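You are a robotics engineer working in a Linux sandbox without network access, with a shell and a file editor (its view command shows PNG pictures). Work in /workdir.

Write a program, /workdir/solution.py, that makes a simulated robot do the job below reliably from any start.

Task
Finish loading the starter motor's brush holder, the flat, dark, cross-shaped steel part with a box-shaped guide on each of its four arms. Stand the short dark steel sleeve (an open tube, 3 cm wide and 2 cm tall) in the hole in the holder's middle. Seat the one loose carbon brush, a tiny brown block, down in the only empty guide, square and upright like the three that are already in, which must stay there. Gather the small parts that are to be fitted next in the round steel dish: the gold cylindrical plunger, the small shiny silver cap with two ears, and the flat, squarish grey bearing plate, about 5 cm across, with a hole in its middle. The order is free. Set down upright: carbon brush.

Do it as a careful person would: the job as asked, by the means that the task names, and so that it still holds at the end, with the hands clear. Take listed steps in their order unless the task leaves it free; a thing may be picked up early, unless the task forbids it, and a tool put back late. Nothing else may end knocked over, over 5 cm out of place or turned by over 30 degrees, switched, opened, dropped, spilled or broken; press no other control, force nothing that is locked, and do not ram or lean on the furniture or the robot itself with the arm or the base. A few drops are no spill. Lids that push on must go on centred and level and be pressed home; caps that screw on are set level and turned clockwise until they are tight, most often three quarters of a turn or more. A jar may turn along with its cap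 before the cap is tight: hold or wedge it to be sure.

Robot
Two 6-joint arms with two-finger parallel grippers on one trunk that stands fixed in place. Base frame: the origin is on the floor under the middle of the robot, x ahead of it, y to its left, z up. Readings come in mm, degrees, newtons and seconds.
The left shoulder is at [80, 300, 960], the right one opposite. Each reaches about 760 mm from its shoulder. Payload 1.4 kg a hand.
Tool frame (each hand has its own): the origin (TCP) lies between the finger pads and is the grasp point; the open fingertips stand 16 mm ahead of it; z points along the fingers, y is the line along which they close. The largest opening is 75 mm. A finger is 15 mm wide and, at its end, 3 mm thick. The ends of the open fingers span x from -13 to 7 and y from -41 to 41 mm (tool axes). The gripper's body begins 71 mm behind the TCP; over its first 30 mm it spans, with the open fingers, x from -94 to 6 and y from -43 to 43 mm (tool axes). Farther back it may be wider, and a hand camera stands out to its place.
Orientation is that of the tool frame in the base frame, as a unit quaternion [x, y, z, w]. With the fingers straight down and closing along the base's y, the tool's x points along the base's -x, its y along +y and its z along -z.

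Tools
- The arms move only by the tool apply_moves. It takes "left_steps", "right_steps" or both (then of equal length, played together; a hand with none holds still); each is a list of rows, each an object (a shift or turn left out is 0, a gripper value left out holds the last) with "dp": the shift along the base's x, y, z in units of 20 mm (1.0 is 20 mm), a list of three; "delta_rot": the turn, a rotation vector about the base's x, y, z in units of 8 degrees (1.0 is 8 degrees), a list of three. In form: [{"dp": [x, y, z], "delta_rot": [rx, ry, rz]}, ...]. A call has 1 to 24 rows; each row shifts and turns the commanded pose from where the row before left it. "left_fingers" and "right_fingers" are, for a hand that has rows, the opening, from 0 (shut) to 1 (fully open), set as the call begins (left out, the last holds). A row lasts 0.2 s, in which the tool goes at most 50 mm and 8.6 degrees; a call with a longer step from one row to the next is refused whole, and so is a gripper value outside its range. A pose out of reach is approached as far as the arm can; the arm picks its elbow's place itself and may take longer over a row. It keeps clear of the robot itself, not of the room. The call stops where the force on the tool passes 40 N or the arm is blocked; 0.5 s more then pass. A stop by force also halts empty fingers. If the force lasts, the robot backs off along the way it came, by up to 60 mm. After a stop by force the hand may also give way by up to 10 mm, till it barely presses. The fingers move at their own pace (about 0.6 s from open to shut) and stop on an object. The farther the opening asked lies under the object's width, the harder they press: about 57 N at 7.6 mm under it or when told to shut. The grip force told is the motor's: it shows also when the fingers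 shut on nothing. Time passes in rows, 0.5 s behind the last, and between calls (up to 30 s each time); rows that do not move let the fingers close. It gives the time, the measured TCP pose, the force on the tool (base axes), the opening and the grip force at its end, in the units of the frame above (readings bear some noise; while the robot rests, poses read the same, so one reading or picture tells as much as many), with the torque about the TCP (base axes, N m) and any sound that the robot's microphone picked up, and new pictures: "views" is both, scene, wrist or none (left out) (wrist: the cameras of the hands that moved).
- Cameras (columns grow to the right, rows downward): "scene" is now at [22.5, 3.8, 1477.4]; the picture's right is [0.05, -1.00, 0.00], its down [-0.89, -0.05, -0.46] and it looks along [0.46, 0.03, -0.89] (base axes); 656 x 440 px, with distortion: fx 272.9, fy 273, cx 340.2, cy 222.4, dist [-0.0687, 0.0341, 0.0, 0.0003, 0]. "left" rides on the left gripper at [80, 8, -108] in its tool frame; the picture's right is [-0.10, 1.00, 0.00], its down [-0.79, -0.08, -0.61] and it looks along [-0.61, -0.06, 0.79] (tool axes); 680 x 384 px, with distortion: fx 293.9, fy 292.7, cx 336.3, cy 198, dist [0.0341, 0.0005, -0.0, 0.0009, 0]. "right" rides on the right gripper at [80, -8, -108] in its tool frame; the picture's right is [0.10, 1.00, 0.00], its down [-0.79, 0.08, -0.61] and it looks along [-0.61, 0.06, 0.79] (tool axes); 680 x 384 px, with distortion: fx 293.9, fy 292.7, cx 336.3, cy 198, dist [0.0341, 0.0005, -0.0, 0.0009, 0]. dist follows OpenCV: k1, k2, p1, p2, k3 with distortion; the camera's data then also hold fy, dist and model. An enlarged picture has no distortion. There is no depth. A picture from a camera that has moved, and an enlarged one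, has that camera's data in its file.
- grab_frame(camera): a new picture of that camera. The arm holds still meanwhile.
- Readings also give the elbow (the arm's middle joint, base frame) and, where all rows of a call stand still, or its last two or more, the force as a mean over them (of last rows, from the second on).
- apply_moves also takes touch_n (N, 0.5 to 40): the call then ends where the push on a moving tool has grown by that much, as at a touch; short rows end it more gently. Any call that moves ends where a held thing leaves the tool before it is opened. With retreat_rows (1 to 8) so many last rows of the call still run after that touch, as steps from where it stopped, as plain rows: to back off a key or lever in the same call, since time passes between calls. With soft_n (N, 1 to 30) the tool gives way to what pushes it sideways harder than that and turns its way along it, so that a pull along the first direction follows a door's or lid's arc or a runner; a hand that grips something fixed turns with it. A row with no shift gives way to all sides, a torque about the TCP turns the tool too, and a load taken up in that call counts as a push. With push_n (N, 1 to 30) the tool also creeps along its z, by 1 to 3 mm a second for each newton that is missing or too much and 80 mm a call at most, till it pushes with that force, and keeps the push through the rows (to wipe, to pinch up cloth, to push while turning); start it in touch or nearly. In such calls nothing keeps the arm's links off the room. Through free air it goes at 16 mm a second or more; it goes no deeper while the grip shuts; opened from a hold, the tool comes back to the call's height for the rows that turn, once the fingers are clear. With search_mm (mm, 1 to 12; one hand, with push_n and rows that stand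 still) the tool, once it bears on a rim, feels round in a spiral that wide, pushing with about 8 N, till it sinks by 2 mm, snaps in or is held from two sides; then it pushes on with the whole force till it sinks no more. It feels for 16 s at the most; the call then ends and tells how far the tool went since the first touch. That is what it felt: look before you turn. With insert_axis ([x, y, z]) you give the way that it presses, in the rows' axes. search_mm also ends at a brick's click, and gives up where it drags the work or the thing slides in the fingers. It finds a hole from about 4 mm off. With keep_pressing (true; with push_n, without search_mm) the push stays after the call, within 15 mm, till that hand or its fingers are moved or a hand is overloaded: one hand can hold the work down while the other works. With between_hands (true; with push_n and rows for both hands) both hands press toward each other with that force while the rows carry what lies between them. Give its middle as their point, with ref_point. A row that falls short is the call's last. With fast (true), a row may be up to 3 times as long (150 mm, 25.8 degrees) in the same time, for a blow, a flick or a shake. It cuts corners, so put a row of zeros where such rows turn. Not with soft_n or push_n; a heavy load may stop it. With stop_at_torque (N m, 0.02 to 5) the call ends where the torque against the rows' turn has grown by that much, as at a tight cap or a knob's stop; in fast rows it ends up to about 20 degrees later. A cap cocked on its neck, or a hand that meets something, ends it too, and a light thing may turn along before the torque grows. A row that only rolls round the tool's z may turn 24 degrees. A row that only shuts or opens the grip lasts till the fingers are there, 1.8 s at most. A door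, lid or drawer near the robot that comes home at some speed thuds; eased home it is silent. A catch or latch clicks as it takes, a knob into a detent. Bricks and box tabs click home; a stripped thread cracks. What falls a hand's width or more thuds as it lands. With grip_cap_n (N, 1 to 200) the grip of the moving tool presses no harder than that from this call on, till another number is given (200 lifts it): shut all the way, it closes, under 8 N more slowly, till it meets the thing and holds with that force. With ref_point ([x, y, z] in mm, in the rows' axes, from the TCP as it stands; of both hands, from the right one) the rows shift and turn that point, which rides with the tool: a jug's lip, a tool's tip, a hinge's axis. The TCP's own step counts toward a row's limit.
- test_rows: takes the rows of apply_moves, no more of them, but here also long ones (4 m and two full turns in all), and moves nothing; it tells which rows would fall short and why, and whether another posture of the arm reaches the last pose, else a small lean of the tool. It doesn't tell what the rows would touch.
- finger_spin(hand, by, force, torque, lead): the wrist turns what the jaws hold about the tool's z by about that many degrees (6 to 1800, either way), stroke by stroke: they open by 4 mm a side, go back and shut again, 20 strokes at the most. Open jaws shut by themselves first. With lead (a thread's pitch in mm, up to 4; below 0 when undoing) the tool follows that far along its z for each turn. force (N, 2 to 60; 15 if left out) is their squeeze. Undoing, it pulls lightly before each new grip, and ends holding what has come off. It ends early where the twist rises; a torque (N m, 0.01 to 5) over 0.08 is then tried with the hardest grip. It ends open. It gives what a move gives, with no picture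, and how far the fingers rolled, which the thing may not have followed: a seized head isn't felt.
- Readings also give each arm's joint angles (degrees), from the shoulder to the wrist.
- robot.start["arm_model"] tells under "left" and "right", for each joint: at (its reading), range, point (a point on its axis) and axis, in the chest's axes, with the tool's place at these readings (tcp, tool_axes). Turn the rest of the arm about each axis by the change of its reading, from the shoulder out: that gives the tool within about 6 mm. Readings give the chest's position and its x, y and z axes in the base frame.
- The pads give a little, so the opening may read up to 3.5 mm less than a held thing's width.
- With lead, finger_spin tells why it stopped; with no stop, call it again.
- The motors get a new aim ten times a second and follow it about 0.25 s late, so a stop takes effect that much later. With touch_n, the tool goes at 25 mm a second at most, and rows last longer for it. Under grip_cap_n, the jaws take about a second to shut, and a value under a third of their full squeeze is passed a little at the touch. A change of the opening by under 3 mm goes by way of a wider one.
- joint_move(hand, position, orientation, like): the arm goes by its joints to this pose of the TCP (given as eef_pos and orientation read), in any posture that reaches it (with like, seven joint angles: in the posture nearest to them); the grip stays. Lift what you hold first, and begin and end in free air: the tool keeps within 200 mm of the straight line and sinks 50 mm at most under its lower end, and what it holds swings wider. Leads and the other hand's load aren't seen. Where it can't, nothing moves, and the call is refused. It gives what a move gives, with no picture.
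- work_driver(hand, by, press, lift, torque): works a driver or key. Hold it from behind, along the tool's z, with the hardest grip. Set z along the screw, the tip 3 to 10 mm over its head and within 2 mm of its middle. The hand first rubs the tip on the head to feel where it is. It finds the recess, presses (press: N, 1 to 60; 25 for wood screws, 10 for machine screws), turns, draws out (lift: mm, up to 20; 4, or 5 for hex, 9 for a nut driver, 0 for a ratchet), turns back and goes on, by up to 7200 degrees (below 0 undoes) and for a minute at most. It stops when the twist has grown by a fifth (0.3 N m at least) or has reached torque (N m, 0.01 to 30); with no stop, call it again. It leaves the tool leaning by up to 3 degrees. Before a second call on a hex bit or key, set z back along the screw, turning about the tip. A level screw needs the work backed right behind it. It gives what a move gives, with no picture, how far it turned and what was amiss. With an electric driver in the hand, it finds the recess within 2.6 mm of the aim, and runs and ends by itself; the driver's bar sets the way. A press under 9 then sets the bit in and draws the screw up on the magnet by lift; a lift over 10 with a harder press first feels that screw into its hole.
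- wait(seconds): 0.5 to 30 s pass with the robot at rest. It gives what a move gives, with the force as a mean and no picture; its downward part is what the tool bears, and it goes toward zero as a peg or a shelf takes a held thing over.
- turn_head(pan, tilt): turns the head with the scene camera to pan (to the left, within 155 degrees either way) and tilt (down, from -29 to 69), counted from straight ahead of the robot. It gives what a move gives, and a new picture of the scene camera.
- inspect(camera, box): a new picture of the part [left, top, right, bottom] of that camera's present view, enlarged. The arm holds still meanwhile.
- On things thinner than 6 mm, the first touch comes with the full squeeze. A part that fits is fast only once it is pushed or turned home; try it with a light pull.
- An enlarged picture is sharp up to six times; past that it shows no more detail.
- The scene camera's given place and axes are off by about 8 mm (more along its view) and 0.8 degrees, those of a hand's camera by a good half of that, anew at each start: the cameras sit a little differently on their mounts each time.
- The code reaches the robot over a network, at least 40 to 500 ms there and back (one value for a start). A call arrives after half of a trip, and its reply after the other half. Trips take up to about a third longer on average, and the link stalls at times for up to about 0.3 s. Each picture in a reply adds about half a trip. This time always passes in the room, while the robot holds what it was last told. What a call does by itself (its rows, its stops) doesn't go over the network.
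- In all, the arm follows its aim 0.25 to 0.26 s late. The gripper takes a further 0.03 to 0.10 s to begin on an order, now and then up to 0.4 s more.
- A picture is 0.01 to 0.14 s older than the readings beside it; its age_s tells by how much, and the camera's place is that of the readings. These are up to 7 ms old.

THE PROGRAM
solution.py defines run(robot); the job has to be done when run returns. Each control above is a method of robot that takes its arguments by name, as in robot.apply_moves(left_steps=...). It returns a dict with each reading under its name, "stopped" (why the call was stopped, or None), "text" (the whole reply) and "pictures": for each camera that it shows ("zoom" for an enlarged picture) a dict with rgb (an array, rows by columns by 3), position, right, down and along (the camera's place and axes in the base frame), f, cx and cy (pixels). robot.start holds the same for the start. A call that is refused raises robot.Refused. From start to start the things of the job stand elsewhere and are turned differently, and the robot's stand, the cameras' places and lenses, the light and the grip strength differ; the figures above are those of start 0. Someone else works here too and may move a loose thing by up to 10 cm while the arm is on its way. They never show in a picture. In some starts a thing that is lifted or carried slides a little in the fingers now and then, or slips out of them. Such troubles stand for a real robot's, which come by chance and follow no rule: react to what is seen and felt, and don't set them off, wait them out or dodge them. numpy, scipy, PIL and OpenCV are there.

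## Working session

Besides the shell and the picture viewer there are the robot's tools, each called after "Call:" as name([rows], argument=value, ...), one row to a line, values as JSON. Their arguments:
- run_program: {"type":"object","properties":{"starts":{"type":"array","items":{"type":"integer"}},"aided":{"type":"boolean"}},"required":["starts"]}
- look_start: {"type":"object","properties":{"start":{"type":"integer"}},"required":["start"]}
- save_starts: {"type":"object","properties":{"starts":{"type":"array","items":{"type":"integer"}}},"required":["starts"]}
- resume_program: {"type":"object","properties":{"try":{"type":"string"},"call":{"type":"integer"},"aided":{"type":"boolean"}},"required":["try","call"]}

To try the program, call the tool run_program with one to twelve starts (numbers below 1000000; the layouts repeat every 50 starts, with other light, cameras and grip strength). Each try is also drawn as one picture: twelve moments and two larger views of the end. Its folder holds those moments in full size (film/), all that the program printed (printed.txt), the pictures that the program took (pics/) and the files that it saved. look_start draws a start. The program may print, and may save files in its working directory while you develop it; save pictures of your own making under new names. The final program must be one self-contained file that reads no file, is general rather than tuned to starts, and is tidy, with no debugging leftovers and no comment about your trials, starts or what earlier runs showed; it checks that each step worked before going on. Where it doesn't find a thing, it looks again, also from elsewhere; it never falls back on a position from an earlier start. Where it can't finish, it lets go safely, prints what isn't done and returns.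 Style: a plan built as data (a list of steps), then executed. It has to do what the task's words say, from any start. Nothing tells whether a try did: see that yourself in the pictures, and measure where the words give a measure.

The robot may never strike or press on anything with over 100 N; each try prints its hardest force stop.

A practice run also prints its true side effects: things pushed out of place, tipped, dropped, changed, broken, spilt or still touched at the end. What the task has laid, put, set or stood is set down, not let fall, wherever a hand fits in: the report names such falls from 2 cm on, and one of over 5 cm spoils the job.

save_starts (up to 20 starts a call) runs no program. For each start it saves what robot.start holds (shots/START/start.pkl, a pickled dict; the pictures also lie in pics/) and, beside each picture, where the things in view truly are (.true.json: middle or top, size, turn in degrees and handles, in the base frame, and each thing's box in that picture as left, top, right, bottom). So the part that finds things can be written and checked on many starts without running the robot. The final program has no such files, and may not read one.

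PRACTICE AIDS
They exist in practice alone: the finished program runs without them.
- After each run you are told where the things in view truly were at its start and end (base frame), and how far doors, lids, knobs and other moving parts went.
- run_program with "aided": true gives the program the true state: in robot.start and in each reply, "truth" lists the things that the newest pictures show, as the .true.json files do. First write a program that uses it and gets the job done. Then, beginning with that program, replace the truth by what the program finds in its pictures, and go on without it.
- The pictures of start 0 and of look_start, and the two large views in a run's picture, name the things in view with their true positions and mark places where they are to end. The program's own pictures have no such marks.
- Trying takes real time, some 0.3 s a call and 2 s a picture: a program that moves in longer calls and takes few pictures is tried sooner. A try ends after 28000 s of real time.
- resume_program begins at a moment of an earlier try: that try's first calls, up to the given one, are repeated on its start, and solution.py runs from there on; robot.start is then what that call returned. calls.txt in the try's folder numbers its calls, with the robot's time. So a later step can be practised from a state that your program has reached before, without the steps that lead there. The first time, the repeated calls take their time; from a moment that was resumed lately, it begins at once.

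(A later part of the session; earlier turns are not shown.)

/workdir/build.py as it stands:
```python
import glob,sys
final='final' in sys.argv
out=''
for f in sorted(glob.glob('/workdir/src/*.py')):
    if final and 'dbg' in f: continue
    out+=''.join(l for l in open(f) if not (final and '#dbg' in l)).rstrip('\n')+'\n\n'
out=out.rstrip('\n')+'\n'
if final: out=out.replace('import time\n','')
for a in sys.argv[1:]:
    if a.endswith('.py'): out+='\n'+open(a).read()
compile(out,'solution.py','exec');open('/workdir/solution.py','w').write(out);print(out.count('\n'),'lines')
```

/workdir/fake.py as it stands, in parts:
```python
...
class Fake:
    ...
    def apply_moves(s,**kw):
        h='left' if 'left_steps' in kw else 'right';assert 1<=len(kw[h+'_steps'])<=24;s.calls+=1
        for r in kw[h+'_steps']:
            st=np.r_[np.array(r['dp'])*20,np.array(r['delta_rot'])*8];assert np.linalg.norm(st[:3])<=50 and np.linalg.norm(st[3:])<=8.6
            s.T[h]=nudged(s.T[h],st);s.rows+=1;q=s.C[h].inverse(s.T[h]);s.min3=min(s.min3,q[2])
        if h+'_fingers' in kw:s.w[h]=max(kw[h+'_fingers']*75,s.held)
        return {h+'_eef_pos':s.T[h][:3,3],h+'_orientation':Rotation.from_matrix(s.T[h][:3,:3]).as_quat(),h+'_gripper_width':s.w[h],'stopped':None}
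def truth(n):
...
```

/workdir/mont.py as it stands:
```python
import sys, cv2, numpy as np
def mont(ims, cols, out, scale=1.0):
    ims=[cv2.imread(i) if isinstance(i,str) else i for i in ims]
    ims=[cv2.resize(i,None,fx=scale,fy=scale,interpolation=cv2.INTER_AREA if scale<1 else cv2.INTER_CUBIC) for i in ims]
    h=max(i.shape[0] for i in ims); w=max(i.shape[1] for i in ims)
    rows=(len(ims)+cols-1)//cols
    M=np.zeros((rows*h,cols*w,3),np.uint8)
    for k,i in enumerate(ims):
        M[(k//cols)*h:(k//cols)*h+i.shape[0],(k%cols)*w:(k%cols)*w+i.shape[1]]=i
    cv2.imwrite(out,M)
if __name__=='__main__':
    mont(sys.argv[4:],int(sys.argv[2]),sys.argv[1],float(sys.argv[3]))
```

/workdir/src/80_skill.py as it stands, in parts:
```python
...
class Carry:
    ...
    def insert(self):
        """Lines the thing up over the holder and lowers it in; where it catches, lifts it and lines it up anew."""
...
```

```bash
cd /workdir && cat src/80_skill.py src/85_plan.py src/90_dbg.py
```

```text
# ---------------------------------------------------------------- picking up and setting down

SQUEEZE = 9.0       # mm by which the fingers are told to shut beyond the thing
ROOM = {BRUSH: (3.0, 1.3), SLEEVE: (1.4, 1.4)}      # mm to either side in the holder, along its x and y


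class Carry:
    """One hand taking one thing from where it is to a seat."""

    def __init__(self, shop, kind):
        self.shop, self.kind = shop, kind
        self.grasp = self.arm = self.seat = None
        self.hold = None        # the thing's pose in the tool frame, while it is held
        self.gripped = None     # the same, as the fingers took it or as it has since slid

    def reach_for(self, seats, tried):
        """Brings a hand above the thing, and settles grasp and seat by what its camera sees there."""
        shop, kind = self.shop, self.kind
        for _ in range(4):
            self.grasp, self.seat = Router(shop, kind).route(seats(shop, kind), tried)
            self.arm = arm = self.grasp.arm
            shop.ready(arm)
            arm.set_fingers(self.grasp.width + PICK_SPARE)
            planned = shop.places[kind]
            shop.move_empty(arm, shifted(planned @ self.grasp.tool, 50 * UP))
            shop.take_bearings(arm)
            shop.sight(arm, kind, 14)
            router = Router(shop, kind)
            cost = router.picking(self.grasp, router.T) + router.placing(self.grasp, self.seat)
            if cost < np.inf and np.linalg.norm(gap(router.T, planned)[3:]) < 15:
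                return
        raise Setback(f"the {kind.name} looks different each time")

    def take(self):
        """Comes down round the thing, grips it and lifts it."""
        shop, kind, arm, grasp = self.shop, self.kind, self.arm, self.grasp
        hover = kind.height + 6
        arm.land(shifted(shop.places[kind] @ grasp.tool, (hover + 4) * UP))
        shop.take_bearings(arm)
        before = shop.places[kind]
        shop.sight(arm, kind, 6)
        if np.linalg.norm(gap(shop.places[kind], before)[3:]) > 15:
            shop.places[kind] = shifted(before, kind.middle(shop.places[kind]) - kind.middle(before))
        goal = shop.places[kind] @ grasp.tool
        on_floor = apply(goal, TIP_CORNERS)[:, 2].min() < kind.footing(shop.places[kind])[2, 3] + 1
        if not arm.settle_on(goal, hover, 3.5 * on_floor, (2.5, 0.9 if self.seat.base is HOLDER else 1.6), 10):
            raise Setback(f"the fingers don't get down round the {kind.name}")
        arm.set_fingers(grasp.width + 1.5)
        for force in sorted({GENTLE_N, kind.grip}):
            arm.set_fingers(grasp.width - SQUEEZE, force)
        note("  width", arm.width, grasp.width)  #dbg
        if not -4 < arm.width - grasp.width < 2:
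            raise Setback(f"the {kind.name} is not properly between the fingers")
        # The pads have centred the thing and turned it flat against them.
        planned = inv(grasp.tool)
        self.hold = self.gripped = nudged(planned, gap(inv(arm.pose) @ shop.places[kind], planned) * (1, 0, 1, 0, 1, 0))
        shop.inside[kind] = None
        arm.rise(20)
        self.look_at_load()

    def gripping(self):
        return self.hold is not None and self.arm.width > self.grasp.width - 5

    def look_at_load(self):
        """Finds how the thing now sits in the fingers: it may slide and swing along the pads."""
        kind, arm = self.kind, self.arm
        if not self.gripping():
            raise Setback(f"the {kind.name} has slipped out")
        view = arm.close_up(kind.middle(arm.pose @ self.gripped), 2 * kind.radius + 14)
        T, others = arm.pose @ self.gripped, [arm.fingers()]
        closing, along = arm.pose[:3, 1], unit(np.cross(arm.pose[:3, 1], UP))
        axes = np.array([along, np.cross(UP, along), UP]).T

        def best_of(shifts, drops, swings, slack):
            starts = [shifted(turned(T, apply(arm.pose, TIP_CORNERS).mean(0), swing * closing), shift * along - drop * UP)
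                      for shift, drop, swing in product(shifts, drops, swings)]
            return best_fit(view, kind.shape, starts, slack, kind.grain * np.array([2, 1.4, 1, 0.7, 0.5]), others, T, axes)

        fit = best_of((0, -1.5, 1.5, -3, 3), (0,), (0,), (3, 0.2, 0.7, 0.3, 1.5, 0.3))
        if fit.score < 0.8 * kind.clarity or kind is SLEEVE:
            slid = best_of((0, -2.5, 2.5, -5, 5), (0, 3), (0, -8, 8, -16, 16, -25, 25), (6, 0.2, 3, 0.3, 20, 0.3))
            note("  slid?", round(fit.score, 2), round(slid.score, 2), gap(inv(arm.pose) @ slid.T, self.hold))  #dbg
            if slid.score > fit.score + (0.04 if kind is SLEEVE else 0.1):
                fit, self.gripped = slid, inv(arm.pose) @ slid.T
        note("  load", kind.name, round(fit.score, 2), round(fit.shown), gap(inv(arm.pose) @ fit.T, self.gripped), arm.width, versus(self.shop, kind, fit.T))  #dbg
        show(view, "held " + kind.name, (kind.shape, fit.T, others))  #dbg
        seen = fit.score > LIKELY * kind.clarity
        if seen:
            self.hold = inv(arm.pose) @ fit.T
        self.shop.places[kind] = arm.pose @ self.hold
        swing = np.linalg.norm(gap(self.hold, inv(self.grasp.tool))[3:])
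        if self.seat.base is HOLDER and (swing > 12 or not seen):
            raise Setback(f"the {kind.name} sits askew in the fingers")

    def goal(self, lift=None):
        """The tool's pose with the thing on its seat, or lift mm above the top of its base."""
        T, base = self.seat.place(self.shop.places), self.seat.base
        if lift is not None:
            top = BENCH_Z if base is None else self.shop.places[base][2, 3] + base.height
            T = shifted(T, (top + lift - self.kind.footing(T)[2, 3]) * UP)
        return T @ inv(self.hold)

    def bring(self):
        """Carries the thing above its seat, high enough to pass the seat's base even if that has been moved."""
        shop, kind, arm, base = self.shop, self.kind, self.arm, self.seat.base
        terrain = shop.terrain(14, without=kind)
        for roaming in set(BASES) & {base, *shop.missing}:
            terrain.allow_for(roaming, shop.places[roaming], 110)
        arm.travel(self.goal(14), terrain, np.vstack([hand_points(arm.width), apply(self.hold, kind.bulk)]), 12)
        if base is not None:
            self.look_at_seat(14)

    def look_at_seat(self, reach):
        self.look_at_load()
        self.shop.take_bearings(self.arm)
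        self.shop.places[self.kind] = self.arm.pose @ self.hold
        self.shop.sight(self.arm, self.seat.base, reach)

    def set_down(self):
        if self.seat.base is HOLDER:
            return self.insert()
        goal = self.goal()
        if not self.arm.settle_on(goal, 18, 2.5, (5, 3.5), 3) and gap(self.arm.pose, goal)[2] > 14:
            raise Setback(f"the {self.kind.name} doesn't get down to its place")

    def off_seat(self):
        """How far the thing is beside its seat in the holder, as a share of the room it has there, and how far above."""
        miss = gap(inv(self.shop.places[HOLDER]) @ self.arm.pose @ self.hold, self.seat.offset)
        note("   off seat", miss)  #dbg
        return np.hypot(*(miss[:2] / ROOM[self.kind])), miss[2]

    def insert(self):
        """Lines the thing up over the holder and lowers it in; where it catches, lifts it and lines it up anew."""
        shop, kind, arm = self.shop, self.kind, self.arm
        rim = RIM_Z - self.seat.offset[2, 3]
        arm.land(self.goal(6))
        for _ in range(20):
            arm.land(self.goal(6), 0.5)
            self.look_at_seat(4)
            if self.off_seat()[0] > 1.1:
                continue
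            arm.land(self.goal(-6), 0)
            aside, above = self.off_seat()
            if aside > 1.2 or above > rim - 1.8:
                continue
            arm.press_down(shifted(over_rim(self.goal(), shop.places[HOLDER]), -2 * UP))
            self.look_at_seat(4)
            aside, above = self.off_seat()
            # The guide holds a brush as soon as it is under the rim; the sleeve has still to clear the floor plate.
            if (aside < 1.3 and above < rim - 2.5) if kind is BRUSH else (aside < 0.8 and above < 5):
                return
        raise Setback(f"the {kind.name} doesn't go in")

    def let_go(self):
        """Opens the fingers and draws the hand up."""
        shop, kind, arm = self.shop, self.kind, self.arm
        arm.set_fingers(self.grasp.width + RELEASE_SPARE)
        T, self.hold = arm.pose @ self.hold, None
        shop.put(kind, kind.settled(T, shop.floor_at(kind, kind.middle(T))[2]))
        arm.rise(50)

    def look_at_result(self):
        self.shop.take_bearings(self.arm)
        if self.seat.base is HOLDER:
            self.shop.sight(self.arm, HOLDER, 4)
            self.shop.sight(self.arm, self.kind, 5, (1.5, 1), 6 * (self.kind is SLEEVE), CERTAIN)
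        else:
            self.shop.sight(self.arm, self.kind, 14, (2.5, 1))

    def give_up(self):
        """Leaves the hand empty and raised; what it still holds is set down on the bench."""
        for _ in range(3 if self.arm else 0):
            with suppress(Setback):
                self.arm.rest()
                if self.gripping():
                    self.put_aside()
                else:
                    self.withdraw()
                return
        if self.gripping():
            with suppress(Setback):
                self.arm.press_down(shifted(self.arm.pose, (BENCH_Z - (self.arm.pose @ self.hold)[2, 3]) * UP))
            with suppress(Setback):
                self.withdraw()

    def put_aside(self):
        shop, kind, arm = self.shop, self.kind, self.arm
        arm.rise(max(BENCH_Z + 27 - (arm.pose @ self.hold)[2, 3], 0))
        shop.places[kind] = arm.pose @ self.hold
        router = Router(shop, kind)
        seats = router.bench_seats(kind.resting(router.lie))
        for self.hold in (self.hold, inv(self.grasp.tool)):
            _, _, self.seat = router.best_pair([(0, replace(self.grasp, tool=inv(self.hold)))], seats)
            if self.seat is not None:
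                break
        else:
            raise DeadEnd(f"there is no room for the {kind.name} on the bench")
        self.bring()
        self.set_down()
        self.let_go()

    def withdraw(self):
        if self.hold is not None:
            self.shop.places[self.kind], self.hold = self.arm.pose @ self.hold, None
            self.shop.lose(self.kind)
        self.arm.set_fingers(self.grasp.width + PICK_SPARE)
        self.arm.rise(max(BENCH_Z + 70 - self.arm.pose[2, 3], 0))

# ---------------------------------------------------------------- the job

def guide_seats(shop, kind):
    return [Seat(HOLDER, GUIDE @ spin(a)) for a in (0, 180)]


def bore_seats(shop, kind):
    return [Seat(HOLDER, spin(a)) for a in ALL_ROUND]


def dish_seats(slot):
    """Free places on the dish's floor, as near to the slot as may be."""
    def seats(shop, kind):
        terrain, rest, found = shop.terrain(3, without=kind), kind.resting(kind.lie(shop.places[kind])), []
        spots = sorted((p for p in product(range(-32, 33, 4), repeat=2) if np.hypot(*p) < 34), key=lambda p: apart(p, slot))
        body = np.vstack([apply(rest, kind.bulk * (share, share, 1)) for share in (0.3, 0.6, 1.0)]) * (1, 1, 0)
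        for yaw in range(0, 360, 20):
            for spot in spots:
                footing = pose((*spot, DISH_FLOOR_Z)) @ spin(yaw)
                if terrain.clearance(apply(shop.places[DISH] @ footing, body)) > -3:
                    found.append(Seat(DISH, footing @ rest, apart(spot, slot) / 20))
                    break
        return found
    return seats


def in_dish(T):
    return np.hypot(*T[:2, 3]) < 50


def in_guide(T):
    along, across, rise = np.abs(gap(T, GUIDE)[:3])
    return along < 4 and across < 2.5 and rise < 3 and angle_between(T[:3, 2], UP) < 8 and abs(wrap(heading(T[:3, 0]), 90)) < 12


def in_bore(T):
    return np.hypot(*T[:2, 3]) < 2.1 and T[2, 3] < 2.2 and angle_between(T[:3, 2], UP) < 3.5


@dataclass(eq=False)
class Step:
    words: str
    kind: Kind
    base: Kind
    seats: callable         # gives the poses in the base that the thing may be set down in
    test: callable          # tells from its pose in the base's frame whether it is in its place

    def done(self, shop):
        if shop.inside.get(self.kind) is not self.base or self.base in shop.missing:
            return False
        note("  test", self.kind.name, gap(inv(shop.places[self.base]) @ shop.places[self.kind], np.eye(4)))  #dbg
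        return self.test(inv(shop.places[self.base]) @ shop.places[self.kind])


PLAN = (
    Step("lay the bearing plate in the dish", PLATE, DISH, dish_seats((-22, -17)), in_dish),
    Step("lay the cap in the dish", CAP, DISH, dish_seats((30, -14)), in_dish),
    Step("lay the plunger in the dish", PLUNGER, DISH, dish_seats((0, 31)), in_dish),
    Step("seat the carbon brush in the empty guide", BRUSH, HOLDER, guide_seats, in_guide),
    Step("stand the sleeve in the holder's middle", SLEEVE, HOLDER, bore_seats, in_bore),
)
ROUNDS, ATTEMPTS = 3, 7


def carry_out(shop, step):
    """Works at the step till it is seen to be done, or no way is left."""
    tried = []
    for _ in range(ATTEMPTS):
        carry = Carry(shop, step.kind)
        try:
            shop.make_sure_of(step.base, step.kind)
            if step.done(shop):
                return
            checkpoint(shop)  #dbg
            carry.reach_for(step.seats, tried)
            carry.take()
            carry.bring()
            carry.set_down()
            carry.let_go()
            carry.look_at_result()
        except Setback as trouble:
            print(f"{step.words}: {trouble}")
            note("SETBACK", step.words, trouble)  #dbg
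            tried += [carry.grasp] if carry.grasp else []
            carry.give_up()
            shop.stale = True
            if isinstance(trouble, DeadEnd):
                return


def run(robot):
    robot = Recorder(robot)  #dbg
    shop = Workshop(robot)
    for _ in range(ROUNDS):
        for step in PLAN:
            carry_out(shop, step)
        with suppress(Setback):
            shop.survey()
            shop.make_sure_of(*KINDS)
        undone = [step.words for step in PLAN if not step.done(shop)]
        if not undone:
            break
    with suppress(Setback):
        shop.park()
    print("Not done: " + "; ".join(undone) if undone else "All steps are done.")

import pickle, os, traceback
np.set_printoptions(precision=2,suppress=True,linewidth=250,floatmode='fixed',sign=' ')
DBG=dict(n=0,truth={},log=[],lines=[],t0=time.time(),pics=0,on=False)
TRUE_NAME=dict(zip(KINDS,['brush holder','steel parts dish','solenoid plunger','bearing plate','shaft cap','keeper sleeve','worn carbon brush']))
def note(*a,quiet=False,loud=False):
    s=f"{DBG['n']:3d} "+' '.join(str(x) for x in a if x is not None and not (isinstance(x,str) and not x))
    DBG['lines'].append(s)
    if loud or (not DBG['on'] and not quiet): print(s)
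def show(view,tag,*items):
    if not DBG['on']: return
    DBG['views'].append((DBG['n'],tag,view.T,items[0][1],[o[1] for o in items[0][2]] if len(items[0])>2 else []))
    im=cv2.resize(cv2.convertScaleAbs(view.rgb[...,::-1],alpha=1.3),None,fx=1.5,fy=1.5,interpolation=cv2.INTER_CUBIC)
    for it,col in zip(items,[(0,255,0),(0,255,255),(255,255,0),(255,0,255)]*3):
        P=it[0].seen(it[1],view.eye,it[2] if len(it)>2 else ())[0]
        for u,v in (view.project(P)+.5)*1.5-.5 if len(P) else ():
            if abs(u)<1e4 and abs(v)<1e4: cv2.circle(im,(int(u*16),int(v*16)),14,col,-1,cv2.LINE_AA,4)
    cv2.putText(im,f"{DBG['n']} {tag}",(5,25),0,.9,(255,255,0),2)
    cv2.imwrite(f"o{DBG['n']:03d}_{tag.replace(' ','_')}.jpg",im)
def lie_no(kind,T):
    k=kind.lies.index(kind.lie(T));return f"LIE{k}" if k else ""
def versus(shop,kind,T):
    t=DBG['truth'].get(TRUE_NAME[kind])
    if not t or 'centre' not in t: return ''
    return f"| true-est {np.r_[np.array(t['centre'][:2])-T[:2,3],t['foot_top_z'][0]-T[2,3],wrap(t.get('yaw',0)-heading(T[:3,0]))]}"
class Recorder:
    def __init__(self,robot):
        self.r=robot;self.start=robot.start;self.Refused=robot.Refused;self.keep('start',{},robot.start)
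    def keep(self,name,kw,r):
        for t in r.get('truth') or []: DBG['truth'][t['name']]=t
        r=dict(r)
        if r.get('pictures'):
            DBG['pics']+=1
            r['pictures']={k:dict(p,rgb=cv2.imencode('.png',np.ascontiguousarray(p['rgb']))[1]) for k,p in r['pictures'].items()}
        DBG['log'].append((name,kw,r))
    def __getattr__(self,name):
        def call(**kw):
            r=getattr(self.r,name)(**kw);DBG['n']+=1;self.keep(name,kw,r);return r
        return call
_run=run
def run(robot):
    DBG.update(on=True,views=[],n=0,log=[],lines=[],truth={},t0=time.time(),pics=0)
    try: _run(robot)
    except Exception: note('CRASH',traceback.format_exc()[-900:],loud=True)
    finally:
        note('calls',DBG['n'],'pics',DBG['pics'],'wall',round(time.time()-DBG['t0']),'cpu',round(time.process_time()),loud=True)
        open('notes.txt','w').write('\n'.join(DBG['lines'])+'\n');pickle.dump(DBG['log'],open('log.pkl','wb'));pickle.dump(DBG['views'],open('views.pkl','wb'))
def checkpoint(shop):
    if not DBG['on']: return
    arms=[dict(error=a.chain.error,doubt=a.chain.doubt,last=a.chain.last_fixed,q=a.q,aim=a.aim,mount=a.mount,width=a.width,calibrated=a.calibrated) for a in shop.arms]
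    pickle.dump(dict(arms=arms,places={k.name:T for k,T in shop.places.items()},map=(shop.map.image,shop.map.cover),head=(shop.head_pose,shop.head_error,shop.clear_to),clear=shop.map.clear,inside={k.name:b and b.name for k,b in shop.inside.items()}),open(f"cp{DBG['n']}.pkl",'wb'))
def restore(robot,run,n):
    d=f'/workdir/runs/{run}';c=pickle.load(open(f'{d}/cp{n}.pkl','rb'));S=pickle.load(open(d+'/log.pkl','rb'))[0][2]
    for p in S['pictures'].values():p['rgb']=cv2.imdecode(p['rgb'],1)
    robot=Recorder(robot);robot.start=S;robot.keep('start',{},S);DBG['log']=DBG['log'][-1:];shop=Workshop(robot);DBG['n']=n
    for a,s in zip(shop.arms,c['arms']):
        a.chain.error,a.chain.doubt,a.chain.last_fixed,a.q,a.aim,a.mount,a.width,a.calibrated=s.values()
    shop.places={k:c['places'][k.name] for k in KINDS if k.name in c['places']}
    shop.map=BenchMap.__new__(BenchMap);shop.map.image,shop.map.cover=c['map'];shop.head_pose,shop.head_error,shop.clear_to=c['head']
    N={k.name:k for k in KINDS};shop.inside={N[k]:N.get(b) for k,b in c.get('inside',{}).items()};shop.stale=False;shop.map.clear=c['clear']
    return shop
```

```bash
cd /workdir && python - <<'E'
s=open('fake.py').read()
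s=s.replace("h+'_gripper_width':s.w[h],","h+'_gripper_width':s.w[h],h+'_joint angles':np.insert(q,2,0),")
open('fake.py','w').write(s)
E
python fake.py 0 27 5 && python build.py && nproc
```

```text
0 plate:l0/0.3 cap:r46/1.4 plung:l20/0.3 brush:r-20/0.5 sleev:r-20/0.4 | 73c j3>56 1s True
27 plate:l30/1.2 cap:r49/2.9> cap:l42/1.2 plung:l30/1.3 brush:r30/2.3> brush:r-35/1.0 sleev:r37/2.2 | 105c j3>39 5s True
5 plate:l20/0.5 cap:r30/0.7 plung:l30/0.9 brush:r-10/0.5 sleev:r-30/0.4 | 74c j3>53 2s True
1938 lines
2
```

Call:
run_program(starts=[77,66,64,61,52,53], aided=true)

```text
start 77: the program ran to its end; ended at 554 s after 259 calls; force stops 0; side effects: none; picture: runs/023_start77/film.png
truly, at the start (base frame, mm): keeper sleeve middle [572.0, -24.0, 809.0], turned 128.0 degrees; bore of the brush holder top [570.0, -100.0, 800.0], turned -90.0 degrees; worn carbon brush middle [581.0, -201.0, 807.0], turned -152.0 degrees; right brush guide top [570.0, -126.0, 803.0], turned -90.0 degrees; solenoid plunger middle [478.0, 62.0, 809.0], turned 74.0 degrees; dish top [611.0, 106.0, 814.0], turned -176.0 degrees; shaft cap middle [669.0, -72.0, 807.0], turned 154.0 degrees; bearing plate middle [542.0, 303.0, 804.0], turned 17.0 degrees; steel parts dish middle [611.0, 106.0, 821.0], turned -176.0 degrees; carbon brush middle [545.0, -100.0, 810.0], turned -90.0 degrees; carbon brush middle [570.0, -74.0, 810.0], turned -90.0 degrees; brush holder middle [570.0, -100.0, 806.0], turned -90.0 degrees; carbon brush middle [596.0, -100.0, 810.0], turned -90.0 degrees
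truly, at the end (base frame, mm): keeper sleeve middle [574.0, -99.0, 809.0], turned 113.0 degrees; bore of the brush holder top [573.0, -99.0, 800.0], turned -89.0 degrees; worn carbon brush middle [572.0, -122.0, 810.0], turned -89.0 degrees; right brush guide top [573.0, -124.0, 803.0], turned -89.0 degrees; solenoid plunger middle [621.0, 139.0, 824.0], turned 161.0 degrees; dish top [611.0, 106.0, 814.0], turned -176.0 degrees; shaft cap middle [630.0, 87.0, 821.0], turned 153.0 degrees; bearing plate middle [583.0, 99.0, 818.0], turned 1.0 degrees; steel parts dish middle [611.0, 106.0, 821.0], turned -176.0 degrees
truly, parts that move: tester switch turns from -18 (shut) to 18 (open) degrees: -17.9 at the start, -17.9 to -17.9 on the way, -17.9 at the end; spring coil slides from 0 (shut) to 5 (open) mm: 0 at the start, 0 to 0 on the way, 0 at the end; centre plate turns from 0 (shut) to 360 (open) degrees: 0 at the start, 0 to 0 on the way, 0 at the end
All steps are done.
259 calls 259 pics 128 wall 384 cpu 86

start 66: the program ran to its end; ended at 383 s after 184 calls; force stops 0; side effects: none; picture: runs/023_start66/film.png
truly, at the start (base frame, mm): keeper sleeve middle [411.0, 5.0, 809.0], turned -106.0 degrees; bore of the brush holder top [470.0, -150.0, 800.0], turned -90.0 degrees; worn carbon brush middle [542.0, -195.0, 807.0], turned -121.0 degrees; right brush guide top [470.0, -176.0, 803.0], turned -90.0 degrees; solenoid plunger middle [342.0, 217.0, 809.0], turned 141.0 degrees; dish top [520.0, 50.0, 814.0], turned -90.0 degrees; shaft cap middle [590.0, -94.0, 807.0], turned 75.0 degrees; bearing plate middle [439.0, 192.0, 804.0], turned -79.0 degrees; steel parts dish middle [520.0, 50.0, 821.0], turned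 -90.0 degrees; carbon brush middle [445.0, -150.0, 810.0], turned -90.0 degrees; carbon brush middle [470.0, -124.0, 810.0], turned -90.0 degrees; brush holder middle [470.0, -150.0, 806.0], turned -90.0 degrees; carbon brush middle [496.0, -150.0, 810.0], turned -90.0 degrees; tester switch middle [668.0, 482.0, 824.0], turned to -17.9 degrees (shut -18.0, open 18.0)
truly, at the end (base frame, mm): keeper sleeve middle [471.0, -150.0, 809.0], turned -115.0 degrees; bore of the brush holder top [470.0, -150.0, 800.0], turned -90.0 degrees; worn carbon brush middle [471.0, -175.0, 810.0], turned -91.0 degrees; right brush guide top [470.0, -176.0, 803.0], turned -90.0 degrees; solenoid plunger middle [535.0, 80.0, 823.0], turned 171.0 degrees; dish top [520.0, 50.0, 814.0], turned -90.0 degrees; shaft cap middle [540.0, 23.0, 821.0], turned 82.0 degrees; bearing plate middle [492.0, 45.0, 818.0], turned -89.0 degrees; steel parts dish middle [520.0, 50.0, 821.0], turned -90.0 degrees; carbon brush middle [445.0, -150.0, 810.0], turned -90.0 degrees; brush holder middle [470.0, -150.0, 806.0], turned -90.0 degrees
truly, parts that move: tester switch turns from -18 (shut) to 18 (open) degrees: -17.9 at the start, -17.9 to -17.9 on the way, -17.9 at the end; spring coil slides from 0 (shut) to 5 (open) mm: 0 at the start, 0 to 0 on the way, 0 at the end; centre plate turns from 0 (shut) to 360 (open) degrees: 0 at the start, 0 to 0 on the way, 0 at the end; shift fork turns from 0 (shut) to 22 (open) degrees: -0 at the start, -0 to -0 on the way, -0 at the end; drive pinion slides from 0 (shut) to 15 (open) mm: -0 at the start, -0 to -0 on the way, -0 at the end
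All steps are done.
184 calls 184 pics 94 wall 272 cpu 63

start 64: the program ran to its end; ended at 572 s after 265 calls; force stops 0; side effects: none; picture: runs/023_start64/film.png
truly, at the start (base frame, mm): keeper sleeve middle [380.0, -38.0, 809.0], turned 7.0 degrees; bore of the brush holder top [470.0, -150.0, 800.0], turned -90.0 degrees; right brush guide top [470.0, -176.0, 803.0], turned -90.0 degrees; solenoid plunger middle [391.0, 44.0, 809.0], turned 51.0 degrees; dish top [520.0, 50.0, 814.0], turned -90.0 degrees; shaft cap middle [553.0, -239.0, 807.0], turned -128.0 degrees; bearing plate middle [434.0, 275.0, 804.0], turned -88.0 degrees; steel parts dish middle [520.0, 50.0, 821.0], turned -90.0 degrees; carbon brush middle [445.0, -150.0, 810.0], turned -90.0 degrees; carbon brush middle [470.0, -124.0, 810.0], turned -90.0 degrees; brush holder middle [470.0, -150.0, 806.0], turned -90.0 degrees; carbon brush middle [496.0, -150.0, 810.0], turned -90.0 degrees
truly, at the end (base frame, mm): keeper sleeve middle [471.0, -148.0, 809.0], turned -8.0 degrees; bore of the brush holder top [471.0, -149.0, 800.0], turned -90.0 degrees; worn carbon brush middle [472.0, -177.0, 810.0], turned 89.0 degrees; right brush guide top [471.0, -175.0, 803.0], turned -90.0 degrees; solenoid plunger middle [542.0, 77.0, 823.0], turned -28.0 degrees; dish top [520.0, 50.0, 814.0], turned -90.0 degrees; shaft cap middle [542.0, 24.0, 821.0], turned -112.0 degrees; bearing plate middle [492.0, 45.0, 818.0], turned -88.0 degrees; steel parts dish middle [520.0, 50.0, 821.0], turned -90.0 degrees; carbon brush middle [446.0, -149.0, 810.0], turned -90.0 degrees; brush holder middle [471.0, -149.0, 806.0], turned -90.0 degrees
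truly, parts that move: tester switch turns from -18 (shut) to 18 (open) degrees: -17.9 at the start, -17.9 to -17.9 on the way, -17.9 at the end; spring coil slides from 0 (shut) to 5 (open) mm: 0 at the start, 0 to 0 on the way, 0 at the end; centre plate turns from 0 (shut) to 360 (open) degrees: 0 at the start, 0 to 0 on the way, 0 at the end
seat the carbon brush in the empty guide: the carbon brush is not properly between the fingers
seat the carbon brush in the empty guide: the carbon brush is not where it should be
All steps are done.
265 calls 265 pics 140 wall 414 cpu 114

start 61: the program ran to its end; ended at 412 s after 202 calls; force stops 0; side effects: none; picture: runs/023_start61/film.png
truly, at the start (base frame, mm): keeper sleeve middle [370.0, -100.0, 809.0], turned -53.0 degrees; bore of the brush holder top [470.0, -150.0, 800.0], turned -90.0 degrees; worn carbon brush middle [480.0, -231.0, 807.0], turned -100.0 degrees; right brush guide top [470.0, -176.0, 803.0], turned -90.0 degrees; solenoid plunger middle [347.0, 115.0, 809.0], turned 3.0 degrees; dish top [539.0, 151.0, 814.0], turned 78.0 degrees; shaft cap middle [501.0, -60.0, 807.0], turned -43.0 degrees; bearing plate middle [379.0, 245.0, 804.0], turned -45.0 degrees; steel parts dish middle [539.0, 151.0, 821.0], turned 78.0 degrees; carbon brush middle [445.0, -150.0, 810.0], turned -90.0 degrees; brush holder middle [470.0, -150.0, 806.0], turned -90.0 degrees; carbon brush middle [496.0, -150.0, 810.0], turned -90.0 degrees; carbon brush middle [470.0, -124.0, 810.0], turned -90.0 degrees; scrap of emery cloth middle [662.0, -215.0, 806.0], its own corners [[646.0, -172.0, 805.0], [642.0, -257.0, 807.0], [679.0, -258.0, 806.0], [682.0, -174.0, 807.0]], 94% lying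 open; starter armature middle [741.0, -110.0, 834.0], turned -131.0 degrees; green screwdriver middle [755.0, -356.0, 814.0], turned -156.0 degrees
truly, at the end (base frame, mm): keeper sleeve middle [473.0, -149.0, 809.0], turned -51.0 degrees; bore of the brush holder top [472.0, -149.0, 800.0], turned -89.0 degrees; worn carbon brush middle [474.0, -174.0, 810.0], turned -88.0 degrees; right brush guide top [473.0, -175.0, 803.0], turned -89.0 degrees; solenoid plunger middle [550.0, 184.0, 823.0], turned -17.0 degrees; dish top [539.0, 151.0, 814.0], turned 78.0 degrees; shaft cap middle [560.0, 132.0, 821.0], turned -46.0 degrees; bearing plate middle [510.0, 140.0, 818.0], turned -77.0 degrees; steel parts dish middle [539.0, 151.0, 821.0], turned 78.0 degrees; carbon brush middle [447.0, -150.0, 810.0], turned -89.0 degrees; brush holder middle [472.0, -149.0, 806.0], turned -89.0 degrees
truly, parts that move: tester switch turns from -18 (shut) to 18 (open) degrees: -17.9 at the start, -17.9 to -17.9 on the way, -17.9 at the end; centre plate turns from 0 (shut) to 360 (open) degrees: 0 at the start, 0 to 0 on the way, 0 at the end; drive pinion slides from 0 (shut) to 15 (open) mm: -0 at the start, -0 to -0 on the way, -0 at the end; spring coil slides from 0 (shut) to 5 (open) mm: 0 at the start, 0 to 0 on the way, 0 at the end
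lay the bearing plate in the dish: the bearing plate is not where it should be
All steps are done.
202 calls 202 pics 107 wall 312 cpu 72

start 52: the program ran to its end; ended at 3157 s after 1317 calls; force stops 0; side effects: none; picture: runs/023_start52/film.png
truly, at the start (base frame, mm): keeper sleeve middle [399.0, 19.0, 809.0], turned 72.0 degrees; bore of the brush holder top [520.0, -50.0, 800.0], turned -90.0 degrees; worn carbon brush middle [389.0, -127.0, 807.0], turned 125.0 degrees; right brush guide top [520.0, -76.0, 803.0], turned -90.0 degrees; solenoid plunger middle [398.0, 290.0, 809.0], turned -149.0 degrees; dish top [570.0, 150.0, 814.0], turned -90.0 degrees; shaft cap middle [559.0, 27.0, 807.0], turned -137.0 degrees; bearing plate middle [452.0, 400.0, 804.0], turned 44.0 degrees; steel parts dish middle [570.0, 150.0, 821.0], turned -90.0 degrees; carbon brush middle [495.0, -50.0, 810.0], turned -90.0 degrees; brush holder middle [520.0, -50.0, 806.0], turned -90.0 degrees; carbon brush middle [546.0, -50.0, 810.0], turned -90.0 degrees; carbon brush middle [520.0, -24.0, 810.0], turned -90.0 degrees; scrap of emery cloth middle [712.0, -115.0, 806.0], its own corners [[696.0, -72.0, 805.0], [692.0, -157.0, 807.0], [729.0, -158.0, 806.0], [732.0, -74.0, 807.0]], 94% lying open
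truly, at the end (base frame, mm): keeper sleeve middle [390.0, -52.0, 809.0], turned -166.0 degrees; bore of the brush holder top [525.0, -27.0, 800.0], turned -74.0 degrees; worn carbon brush middle [531.0, -50.0, 810.0], turned 105.0 degrees; right brush guide top [532.0, -52.0, 803.0], turned -74.0 degrees; solenoid plunger middle [580.0, 180.0, 823.0], turned 163.0 degrees; dish top [570.0, 150.0, 814.0], turned -90.0 degrees; shaft cap middle [593.0, 127.0, 821.0], turned -125.0 degrees; bearing plate middle [543.0, 140.0, 818.0], turned 22.0 degrees; steel parts dish middle [570.0, 150.0, 821.0], turned -90.0 degrees
truly, parts that move: tester switch turns from -18 (shut) to 18 (open) degrees: -17.9 at the start, -17.9 to -17.9 on the way, -17.9 at the end; centre plate turns from 0 (shut) to 360 (open) degrees: 0 at the start, 0 to 0 on the way, 0 at the end; spring coil slides from 0 (shut) to 5 (open) mm: 0 at the start, 0 to 0 on the way, 0 at the end
rush in the empty guide: the fingers don't get down round the carbon brush
seat the carbon brush in the empty guide: the fingers don't get down round the carbon brush
seat the carbon brush in the empty guide: the fingers don't get down round the carbon brush
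stand the sleeve in the holder's middle: the sleeve sits askew in the fingers
stand the sleeve in the holder's middle: the sleeve sits askew in the fingers
stand the sleeve in the holder's middle: the sleeve sits askew in the fingers
stand the sleeve in the holder's middle: the sleeve sits askew in the fingers
stand the sleeve in the holder's middle: the sleeve sits askew in the fingers
stand the sleeve in the holder's middle: the sleeve sits askew in the fingers
stand the sleeve in the holder's middle: the sleeve sits askew in the fingers
seat the carbon brush in the empty guide: the brush holder is not where it should be
seat the carbon brush in the empty guide: the carbon brush sits askew in the fingers
seat the carbon brush in the empty guide: the carbon brush looks different each time
seat the carbon brush in the empty guide: the carbon brush sits askew in the fingers
seat the carbon brush in the empty guide: the carbon brush sits askew in the fingers
seat the carbon brush in the empty guide: the carbon brush sits askew in the fingers
stand the sleeve in the holder's middle: the sleeve sits askew in the fingers
stand the sleeve in the holder's middle: the sleeve sits askew in the fingers
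stand the sleeve in the holder's middle: the sleeve sits askew in the fingers
stand the sleeve in the holder's middle: the sleeve sits askew in the fingers
stand the sleeve in the holder's middle: the sleeve sits askew in the fingers
stand the sleeve in the holder's middle: the sleeve sits askew in the fingers
stand the sleeve in the holder's middle: the sleeve sits askew in the fingers
stand the sleeve in the holder's middle: the sleeve sits askew in the fingers
stand the sleeve in the holder's middle: the sleeve sits askew in the fingers
stand the sleeve in the holder's middle: the sleeve sits askew in the fingers
stand the sleeve in the holder's middle: the sleeve sits askew in the fingers
stand the sleeve in the holder's middle: the sleeve sits askew in the fingers
stand the sleeve in the holder's middle: the sleeve sits askew in the fingers
stand the sleeve in the holder's middle: the sleeve sits askew in the fingers
Not done: stand the sleeve in the holder's middle
1317 calls 1317 pics 548 wall 1626 cpu 286

start 53: the program ran to its end; ended at 5202 s after 2418 calls; force stops 0; side effects: none; picture: runs/023_start53/film.png
truly, at the start (base frame, mm): keeper sleeve middle [433.0, -94.0, 809.0], turned 46.0 degrees; bore of the brush holder top [520.0, -150.0, 800.0], turned -90.0 degrees; worn carbon brush middle [457.0, -279.0, 807.0], turned 31.0 degrees; right brush guide top [520.0, -176.0, 803.0], turned -90.0 degrees; solenoid plunger middle [374.0, 137.0, 809.0], turned 106.0 degrees; dish top [570.0, 50.0, 814.0], turned -90.0 degrees; shaft cap middle [636.0, -119.0, 807.0], turned 14.0 degrees; bearing plate middle [499.0, 214.0, 804.0], turned 50.0 degrees; steel parts dish middle [570.0, 50.0, 821.0], turned -90.0 degrees
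truly, at the end (base frame, mm): keeper sleeve middle [437.0, -77.0, 809.0], turned 134.0 degrees; bore of the brush holder top [532.0, -120.0, 800.0], turned -78.0 degrees; worn carbon brush middle [472.0, -179.0, 807.0], turned 121.0 degrees; right brush guide top [538.0, -145.0, 803.0], turned -78.0 degrees; solenoid plunger middle [586.0, 78.0, 823.0], turned 154.0 degrees; dish top [570.0, 50.0, 814.0], turned -90.0 degrees; shaft cap middle [589.0, 25.0, 821.0], turned 47.0 degrees; bearing plate middle [540.0, 46.0, 818.0], turned 13.0 degrees; steel parts dish middle [570.0, 50.0, 821.0], turned -90.0 degrees
truly, parts that move: tester switch turns from -18 (shut) to 18 (open) degrees: -17.9 at the start, -17.9 to -17.9 on the way, -17.9 at the end; centre plate turns from 0 (shut) to 360 (open) degrees: 0 at the start, 0 to 0 on the way, 0 at the end; spring coil slides from 0 (shut) to 5 (open) mm: 0 at the start, 0 to 0 on the way, 0 at the end; shift fork turns from 0 (shut) to 22 (open) degrees: -0 at the start, -0 to -0 on the way, -0 at the end
the fingers
stand the sleeve in the holder's middle: the sleeve sits askew in the fingers
stand the sleeve in the holder's middle: the sleeve sits askew in the fingers
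stand the sleeve in the holder's middle: the sleeve sits askew in the fingers
seat the carbon brush in the empty guide: the fingers don't get down round the carbon brush
seat the carbon brush in the empty guide: the carbon brush sits askew in the fingers
seat the carbon brush in the empty guide: the fingers don't get down round the carbon brush
seat the carbon brush in the empty guide: the carbon brush sits askew in the fingers
seat the carbon brush in the empty guide: the fingers don't get down round the carbon brush
seat the carbon brush in the empty guide: the carbon brush doesn't go in
seat the carbon brush in the empty guide: the carbon brush doesn't go in
stand the sleeve in the holder's middle: the sleeve sits askew in the fingers
stand the sleeve in the holder's middle: the sleeve sits askew in the fingers
stand the sleeve in the holder's middle: the sleeve sits askew in the fingers
stand the sleeve in the holder's middle: the sleeve sits askew in the fingers
stand the sleeve in the holder's middle: the sleeve sits askew in the fingers
stand the sleeve in the holder's middle: the sleeve sits askew in the fingers
stand the sleeve in the holder's middle: the sleeve sits askew in the fingers
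seat the carbon brush in the empty guide: the carbon brush doesn't go in
seat the carbon brush in the empty guide: the fingers don't get down round the carbon brush
seat the carbon brush in the empty guide: the carbon brush sits askew in the fingers
seat the carbon brush in the empty guide: the fingers don't get down round the carbon brush
seat the carbon brush in the empty guide: the fingers don't get down round the carbon brush
stand the sleeve in the holder's middle: the sleeve sits askew in the fingers
stand the sleeve in the holder's middle: the sleeve sits askew in the fingers
stand the sleeve in the holder's middle: the sleeve sits askew in the fingers
stand the sleeve in the holder's middle: the sleeve sits askew in the fingers
stand the sleeve in the holder's middle: the sleeve sits askew in the fingers
stand the sleeve in the holder's middle: the sleeve sits askew in the fingers
stand the sleeve in the holder's middle: the sleeve sits askew in the fingers
Not done: seat the carbon brush in the empty guide; stand the sleeve in the holder's middle
2418 calls 2418 pics 1196 wall 3105 cpu 640
```

```bash
cd /workdir; cat nts.py; grep -n "SETBACK\|route\|fingertips" runs/023_start52/notes.txt | head -24 | cut -c1-170
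```

```text
# nt.py RUN FROM TO [regex] : compact notes
import sys,re
run,a,b=sys.argv[1],int(sys.argv[2]),int(sys.argv[3]);pat=sys.argv[4] if len(sys.argv)>4 else '.'
for l in open(f'/workdir/runs/{run}/notes.txt'):
    m=re.match(r' *(\d+) ',l)
    if m and a<=int(m[1])<=b and 'follow' not in l and re.search(pat,l):
        l=re.sub(r'-?\d+\.\d+(?=[ \]])(?![^\[]*\[)' ,lambda m:m[0],l)
        l=re.sub(r'\[([^\]]*)\]',lambda m:'['+' '.join(f'{float(x):.1f}'.replace('-0.0','0').replace('.0','') for x in m[1].split())+']' if re.fullmatch(r'[-\d. ]+',m[1]) else m[0],l)
        print(re.sub(' +',' ',l).strip().replace('carbon ','').replace('bearing p','p').replace('brush holder','holder').replace('true-est','t')[:150])
12: 13 route bearing plate 0.56 left lean 20 closing 134 dish [-24.00 -16.00  13.00] 40
14: 18 fingertips left [-0.18 -0.05  1.28] [ 0.64  0.57]
42: 44 route cap 0.82 left lean 30 closing 72 dish [ 28.00 -16.00  13.00] 40
66: 67 route plunger 0.46 left lean 20 closing 121 dish [  0.00  32.00  13.00] 180
90: 90 route carbon brush 0.5 right lean -30 closing 34 brush holder [ 26.00   0.00   3.00] 180
93: 96 fingertips right [  4.62  -4.69 -13.77] [ 0.42  0.39]
124:117 SETBACK seat the carbon brush in the empty guide the fingers don't get down round the carbon brush
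135:130 route carbon brush 0.95 right lean -35 closing -143 brush holder [ 26.00   0.00   3.00] 0
163:149 SETBACK seat the carbon brush in the empty guide the fingers don't get down round the carbon brush
174:162 route carbon brush 1.01 right lean -30 closing 37 brush holder [ 26.00   0.00   3.00] 180
202:180 SETBACK seat the carbon brush in the empty guide the fingers don't get down round the carbon brush
213:193 route carbon brush 1.11 right lean -10 closing 37 brush holder [ 26.00   0.00   3.00] 180
241:211 SETBACK seat the carbon brush in the empty guide the fingers don't get down round the carbon brush
252:224 route carbon brush 1.34 right lean -35 closing -144 brush holder [ 26.00   0.00   3.00] 0
280:243 SETBACK seat the carbon brush in the empty guide the fingers don't get down round the carbon brush
291:256 route carbon brush 1.39 right lean -30 closing 36 brush holder [ 26.00   0.00   3.00] 180
319:274 SETBACK seat the carbon brush in the empty guide the fingers don't get down round the carbon brush
330:287 route carbon brush 1.51 right lean -10 closing 35 brush holder [ 26.00   0.00   3.00] 180
358:305 SETBACK seat the carbon brush in the empty guide the fingers don't get down round the carbon brush
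369:318 route sleeve 0.85 right lean -35 closing -120 brush holder [ 0.00  0.00  0.00] 75
385:334 SETBACK stand the sleeve in the holder's middle the sleeve sits askew in the fingers
401:351 route sleeve 1.19 right lean -35 closing -120 brush holder [ 0.00  0.00  0.00] 75
417:367 SETBACK stand the sleeve in the holder's middle the sleeve sits askew in the fingers
433:384 route sleeve 1.24 right lean -35 closing 30 brush holder [ 0.00  0.00  0.00] -75
```

```bash
cd /workdir && grep -n "SETBACK\|route\|fingertips" runs/023_start53/notes.txt | head -24 | cut -c1-170
```

```text
12: 11 route bearing plate 0.83 left lean 30 closing 139 dish [-24.00 -16.00  13.00] 40
14: 16 fingertips left [-1.96  2.26 -5.72] [ 0.62  0.64]
43: 42 route cap 1.25 right lean 37 closing 90 dish [ 28.00 -16.00  13.00] 40
46: 49 fingertips right [  6.97  -5.82 -19.94] [ 0.46  0.38]
56: 59 SETBACK lay the cap in the dish the cap is not where it should be
67: 72 route cap 1.46 right lean 46 closing 75 dish [ 28.00 -16.00  13.00] 40
74: 80 SETBACK lay the cap in the dish the cap is not where it should be
85: 93 route cap 1.5 right lean 46 closing 134 dish [ 28.00 -12.00  13.00] -20
92:101 SETBACK lay the cap in the dish the cap is not where it should be
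103:114 route cap 1.57 right lean 46 closing 105 dish [32.00 -8.00 13.00] 20
131:133 SETBACK lay the cap in the dish the fingers don't get down round the cap
142:146 route cap 1.87 right lean 46 closing 74 dish [ 28.00 -16.00  13.00] 40
149:154 SETBACK lay the cap in the dish the cap is not where it should be
160:167 route cap 1.97 right lean 46 closing 104 dish [32.00 -8.00 13.00] 20
167:175 SETBACK lay the cap in the dish the cap is not where it should be
178:188 route cap 2.04 right lean 46 closing 134 dish [32.00 -8.00 13.00] 0
185:196 SETBACK lay the cap in the dish the cap is not where it should be
196:209 route plunger 0.84 left lean 30 closing 15 dish [  0.00  32.00  13.00] 180
220:232 route carbon brush 1.12 right lean 0 closing 121 brush holder [ 26.00   0.00   3.00] 0
375:351 SETBACK seat the carbon brush in the empty guide the carbon brush doesn't go in
391:367 route carbon brush 0.36 right lean -30 closing 1 brush holder [ 26.00   0.00   3.00] 0
539:480 SETBACK seat the carbon brush in the empty guide the carbon brush doesn't go in
555:497 route carbon brush 0.91 right lean -30 closing 2 brush holder [ 26.00   0.00   3.00] 0
559:501 SETBACK seat the carbon brush in the empty guide the carbon brush is not where it should be
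```

```bash
cd /workdir && grep -h fingertips runs/0{14,15,17,20,23}_*/notes.txt | awk '{$1="";print}' | sort | cut -c1-80 | paste - - | column -t | head -40; ls runs/023_start5[23]/*fingers*; python mont.py v/a.jpg 2 0.7 runs/023_start52/o09?_fingers.jpg runs/023_start53/o04?_fingers.jpg
```

```text
runs/023_start52/o016_fingers.jpg
runs/023_start52/o018_fingers.jpg
runs/023_start52/o094_fingers.jpg
runs/023_start52/o096_fingers.jpg
runs/023_start53/o014_fingers.jpg
runs/023_start53/o016_fingers.jpg
runs/023_start53/o047_fingers.jpg
runs/023_start53/o049_fingers.jpgbash: column: command not found
```

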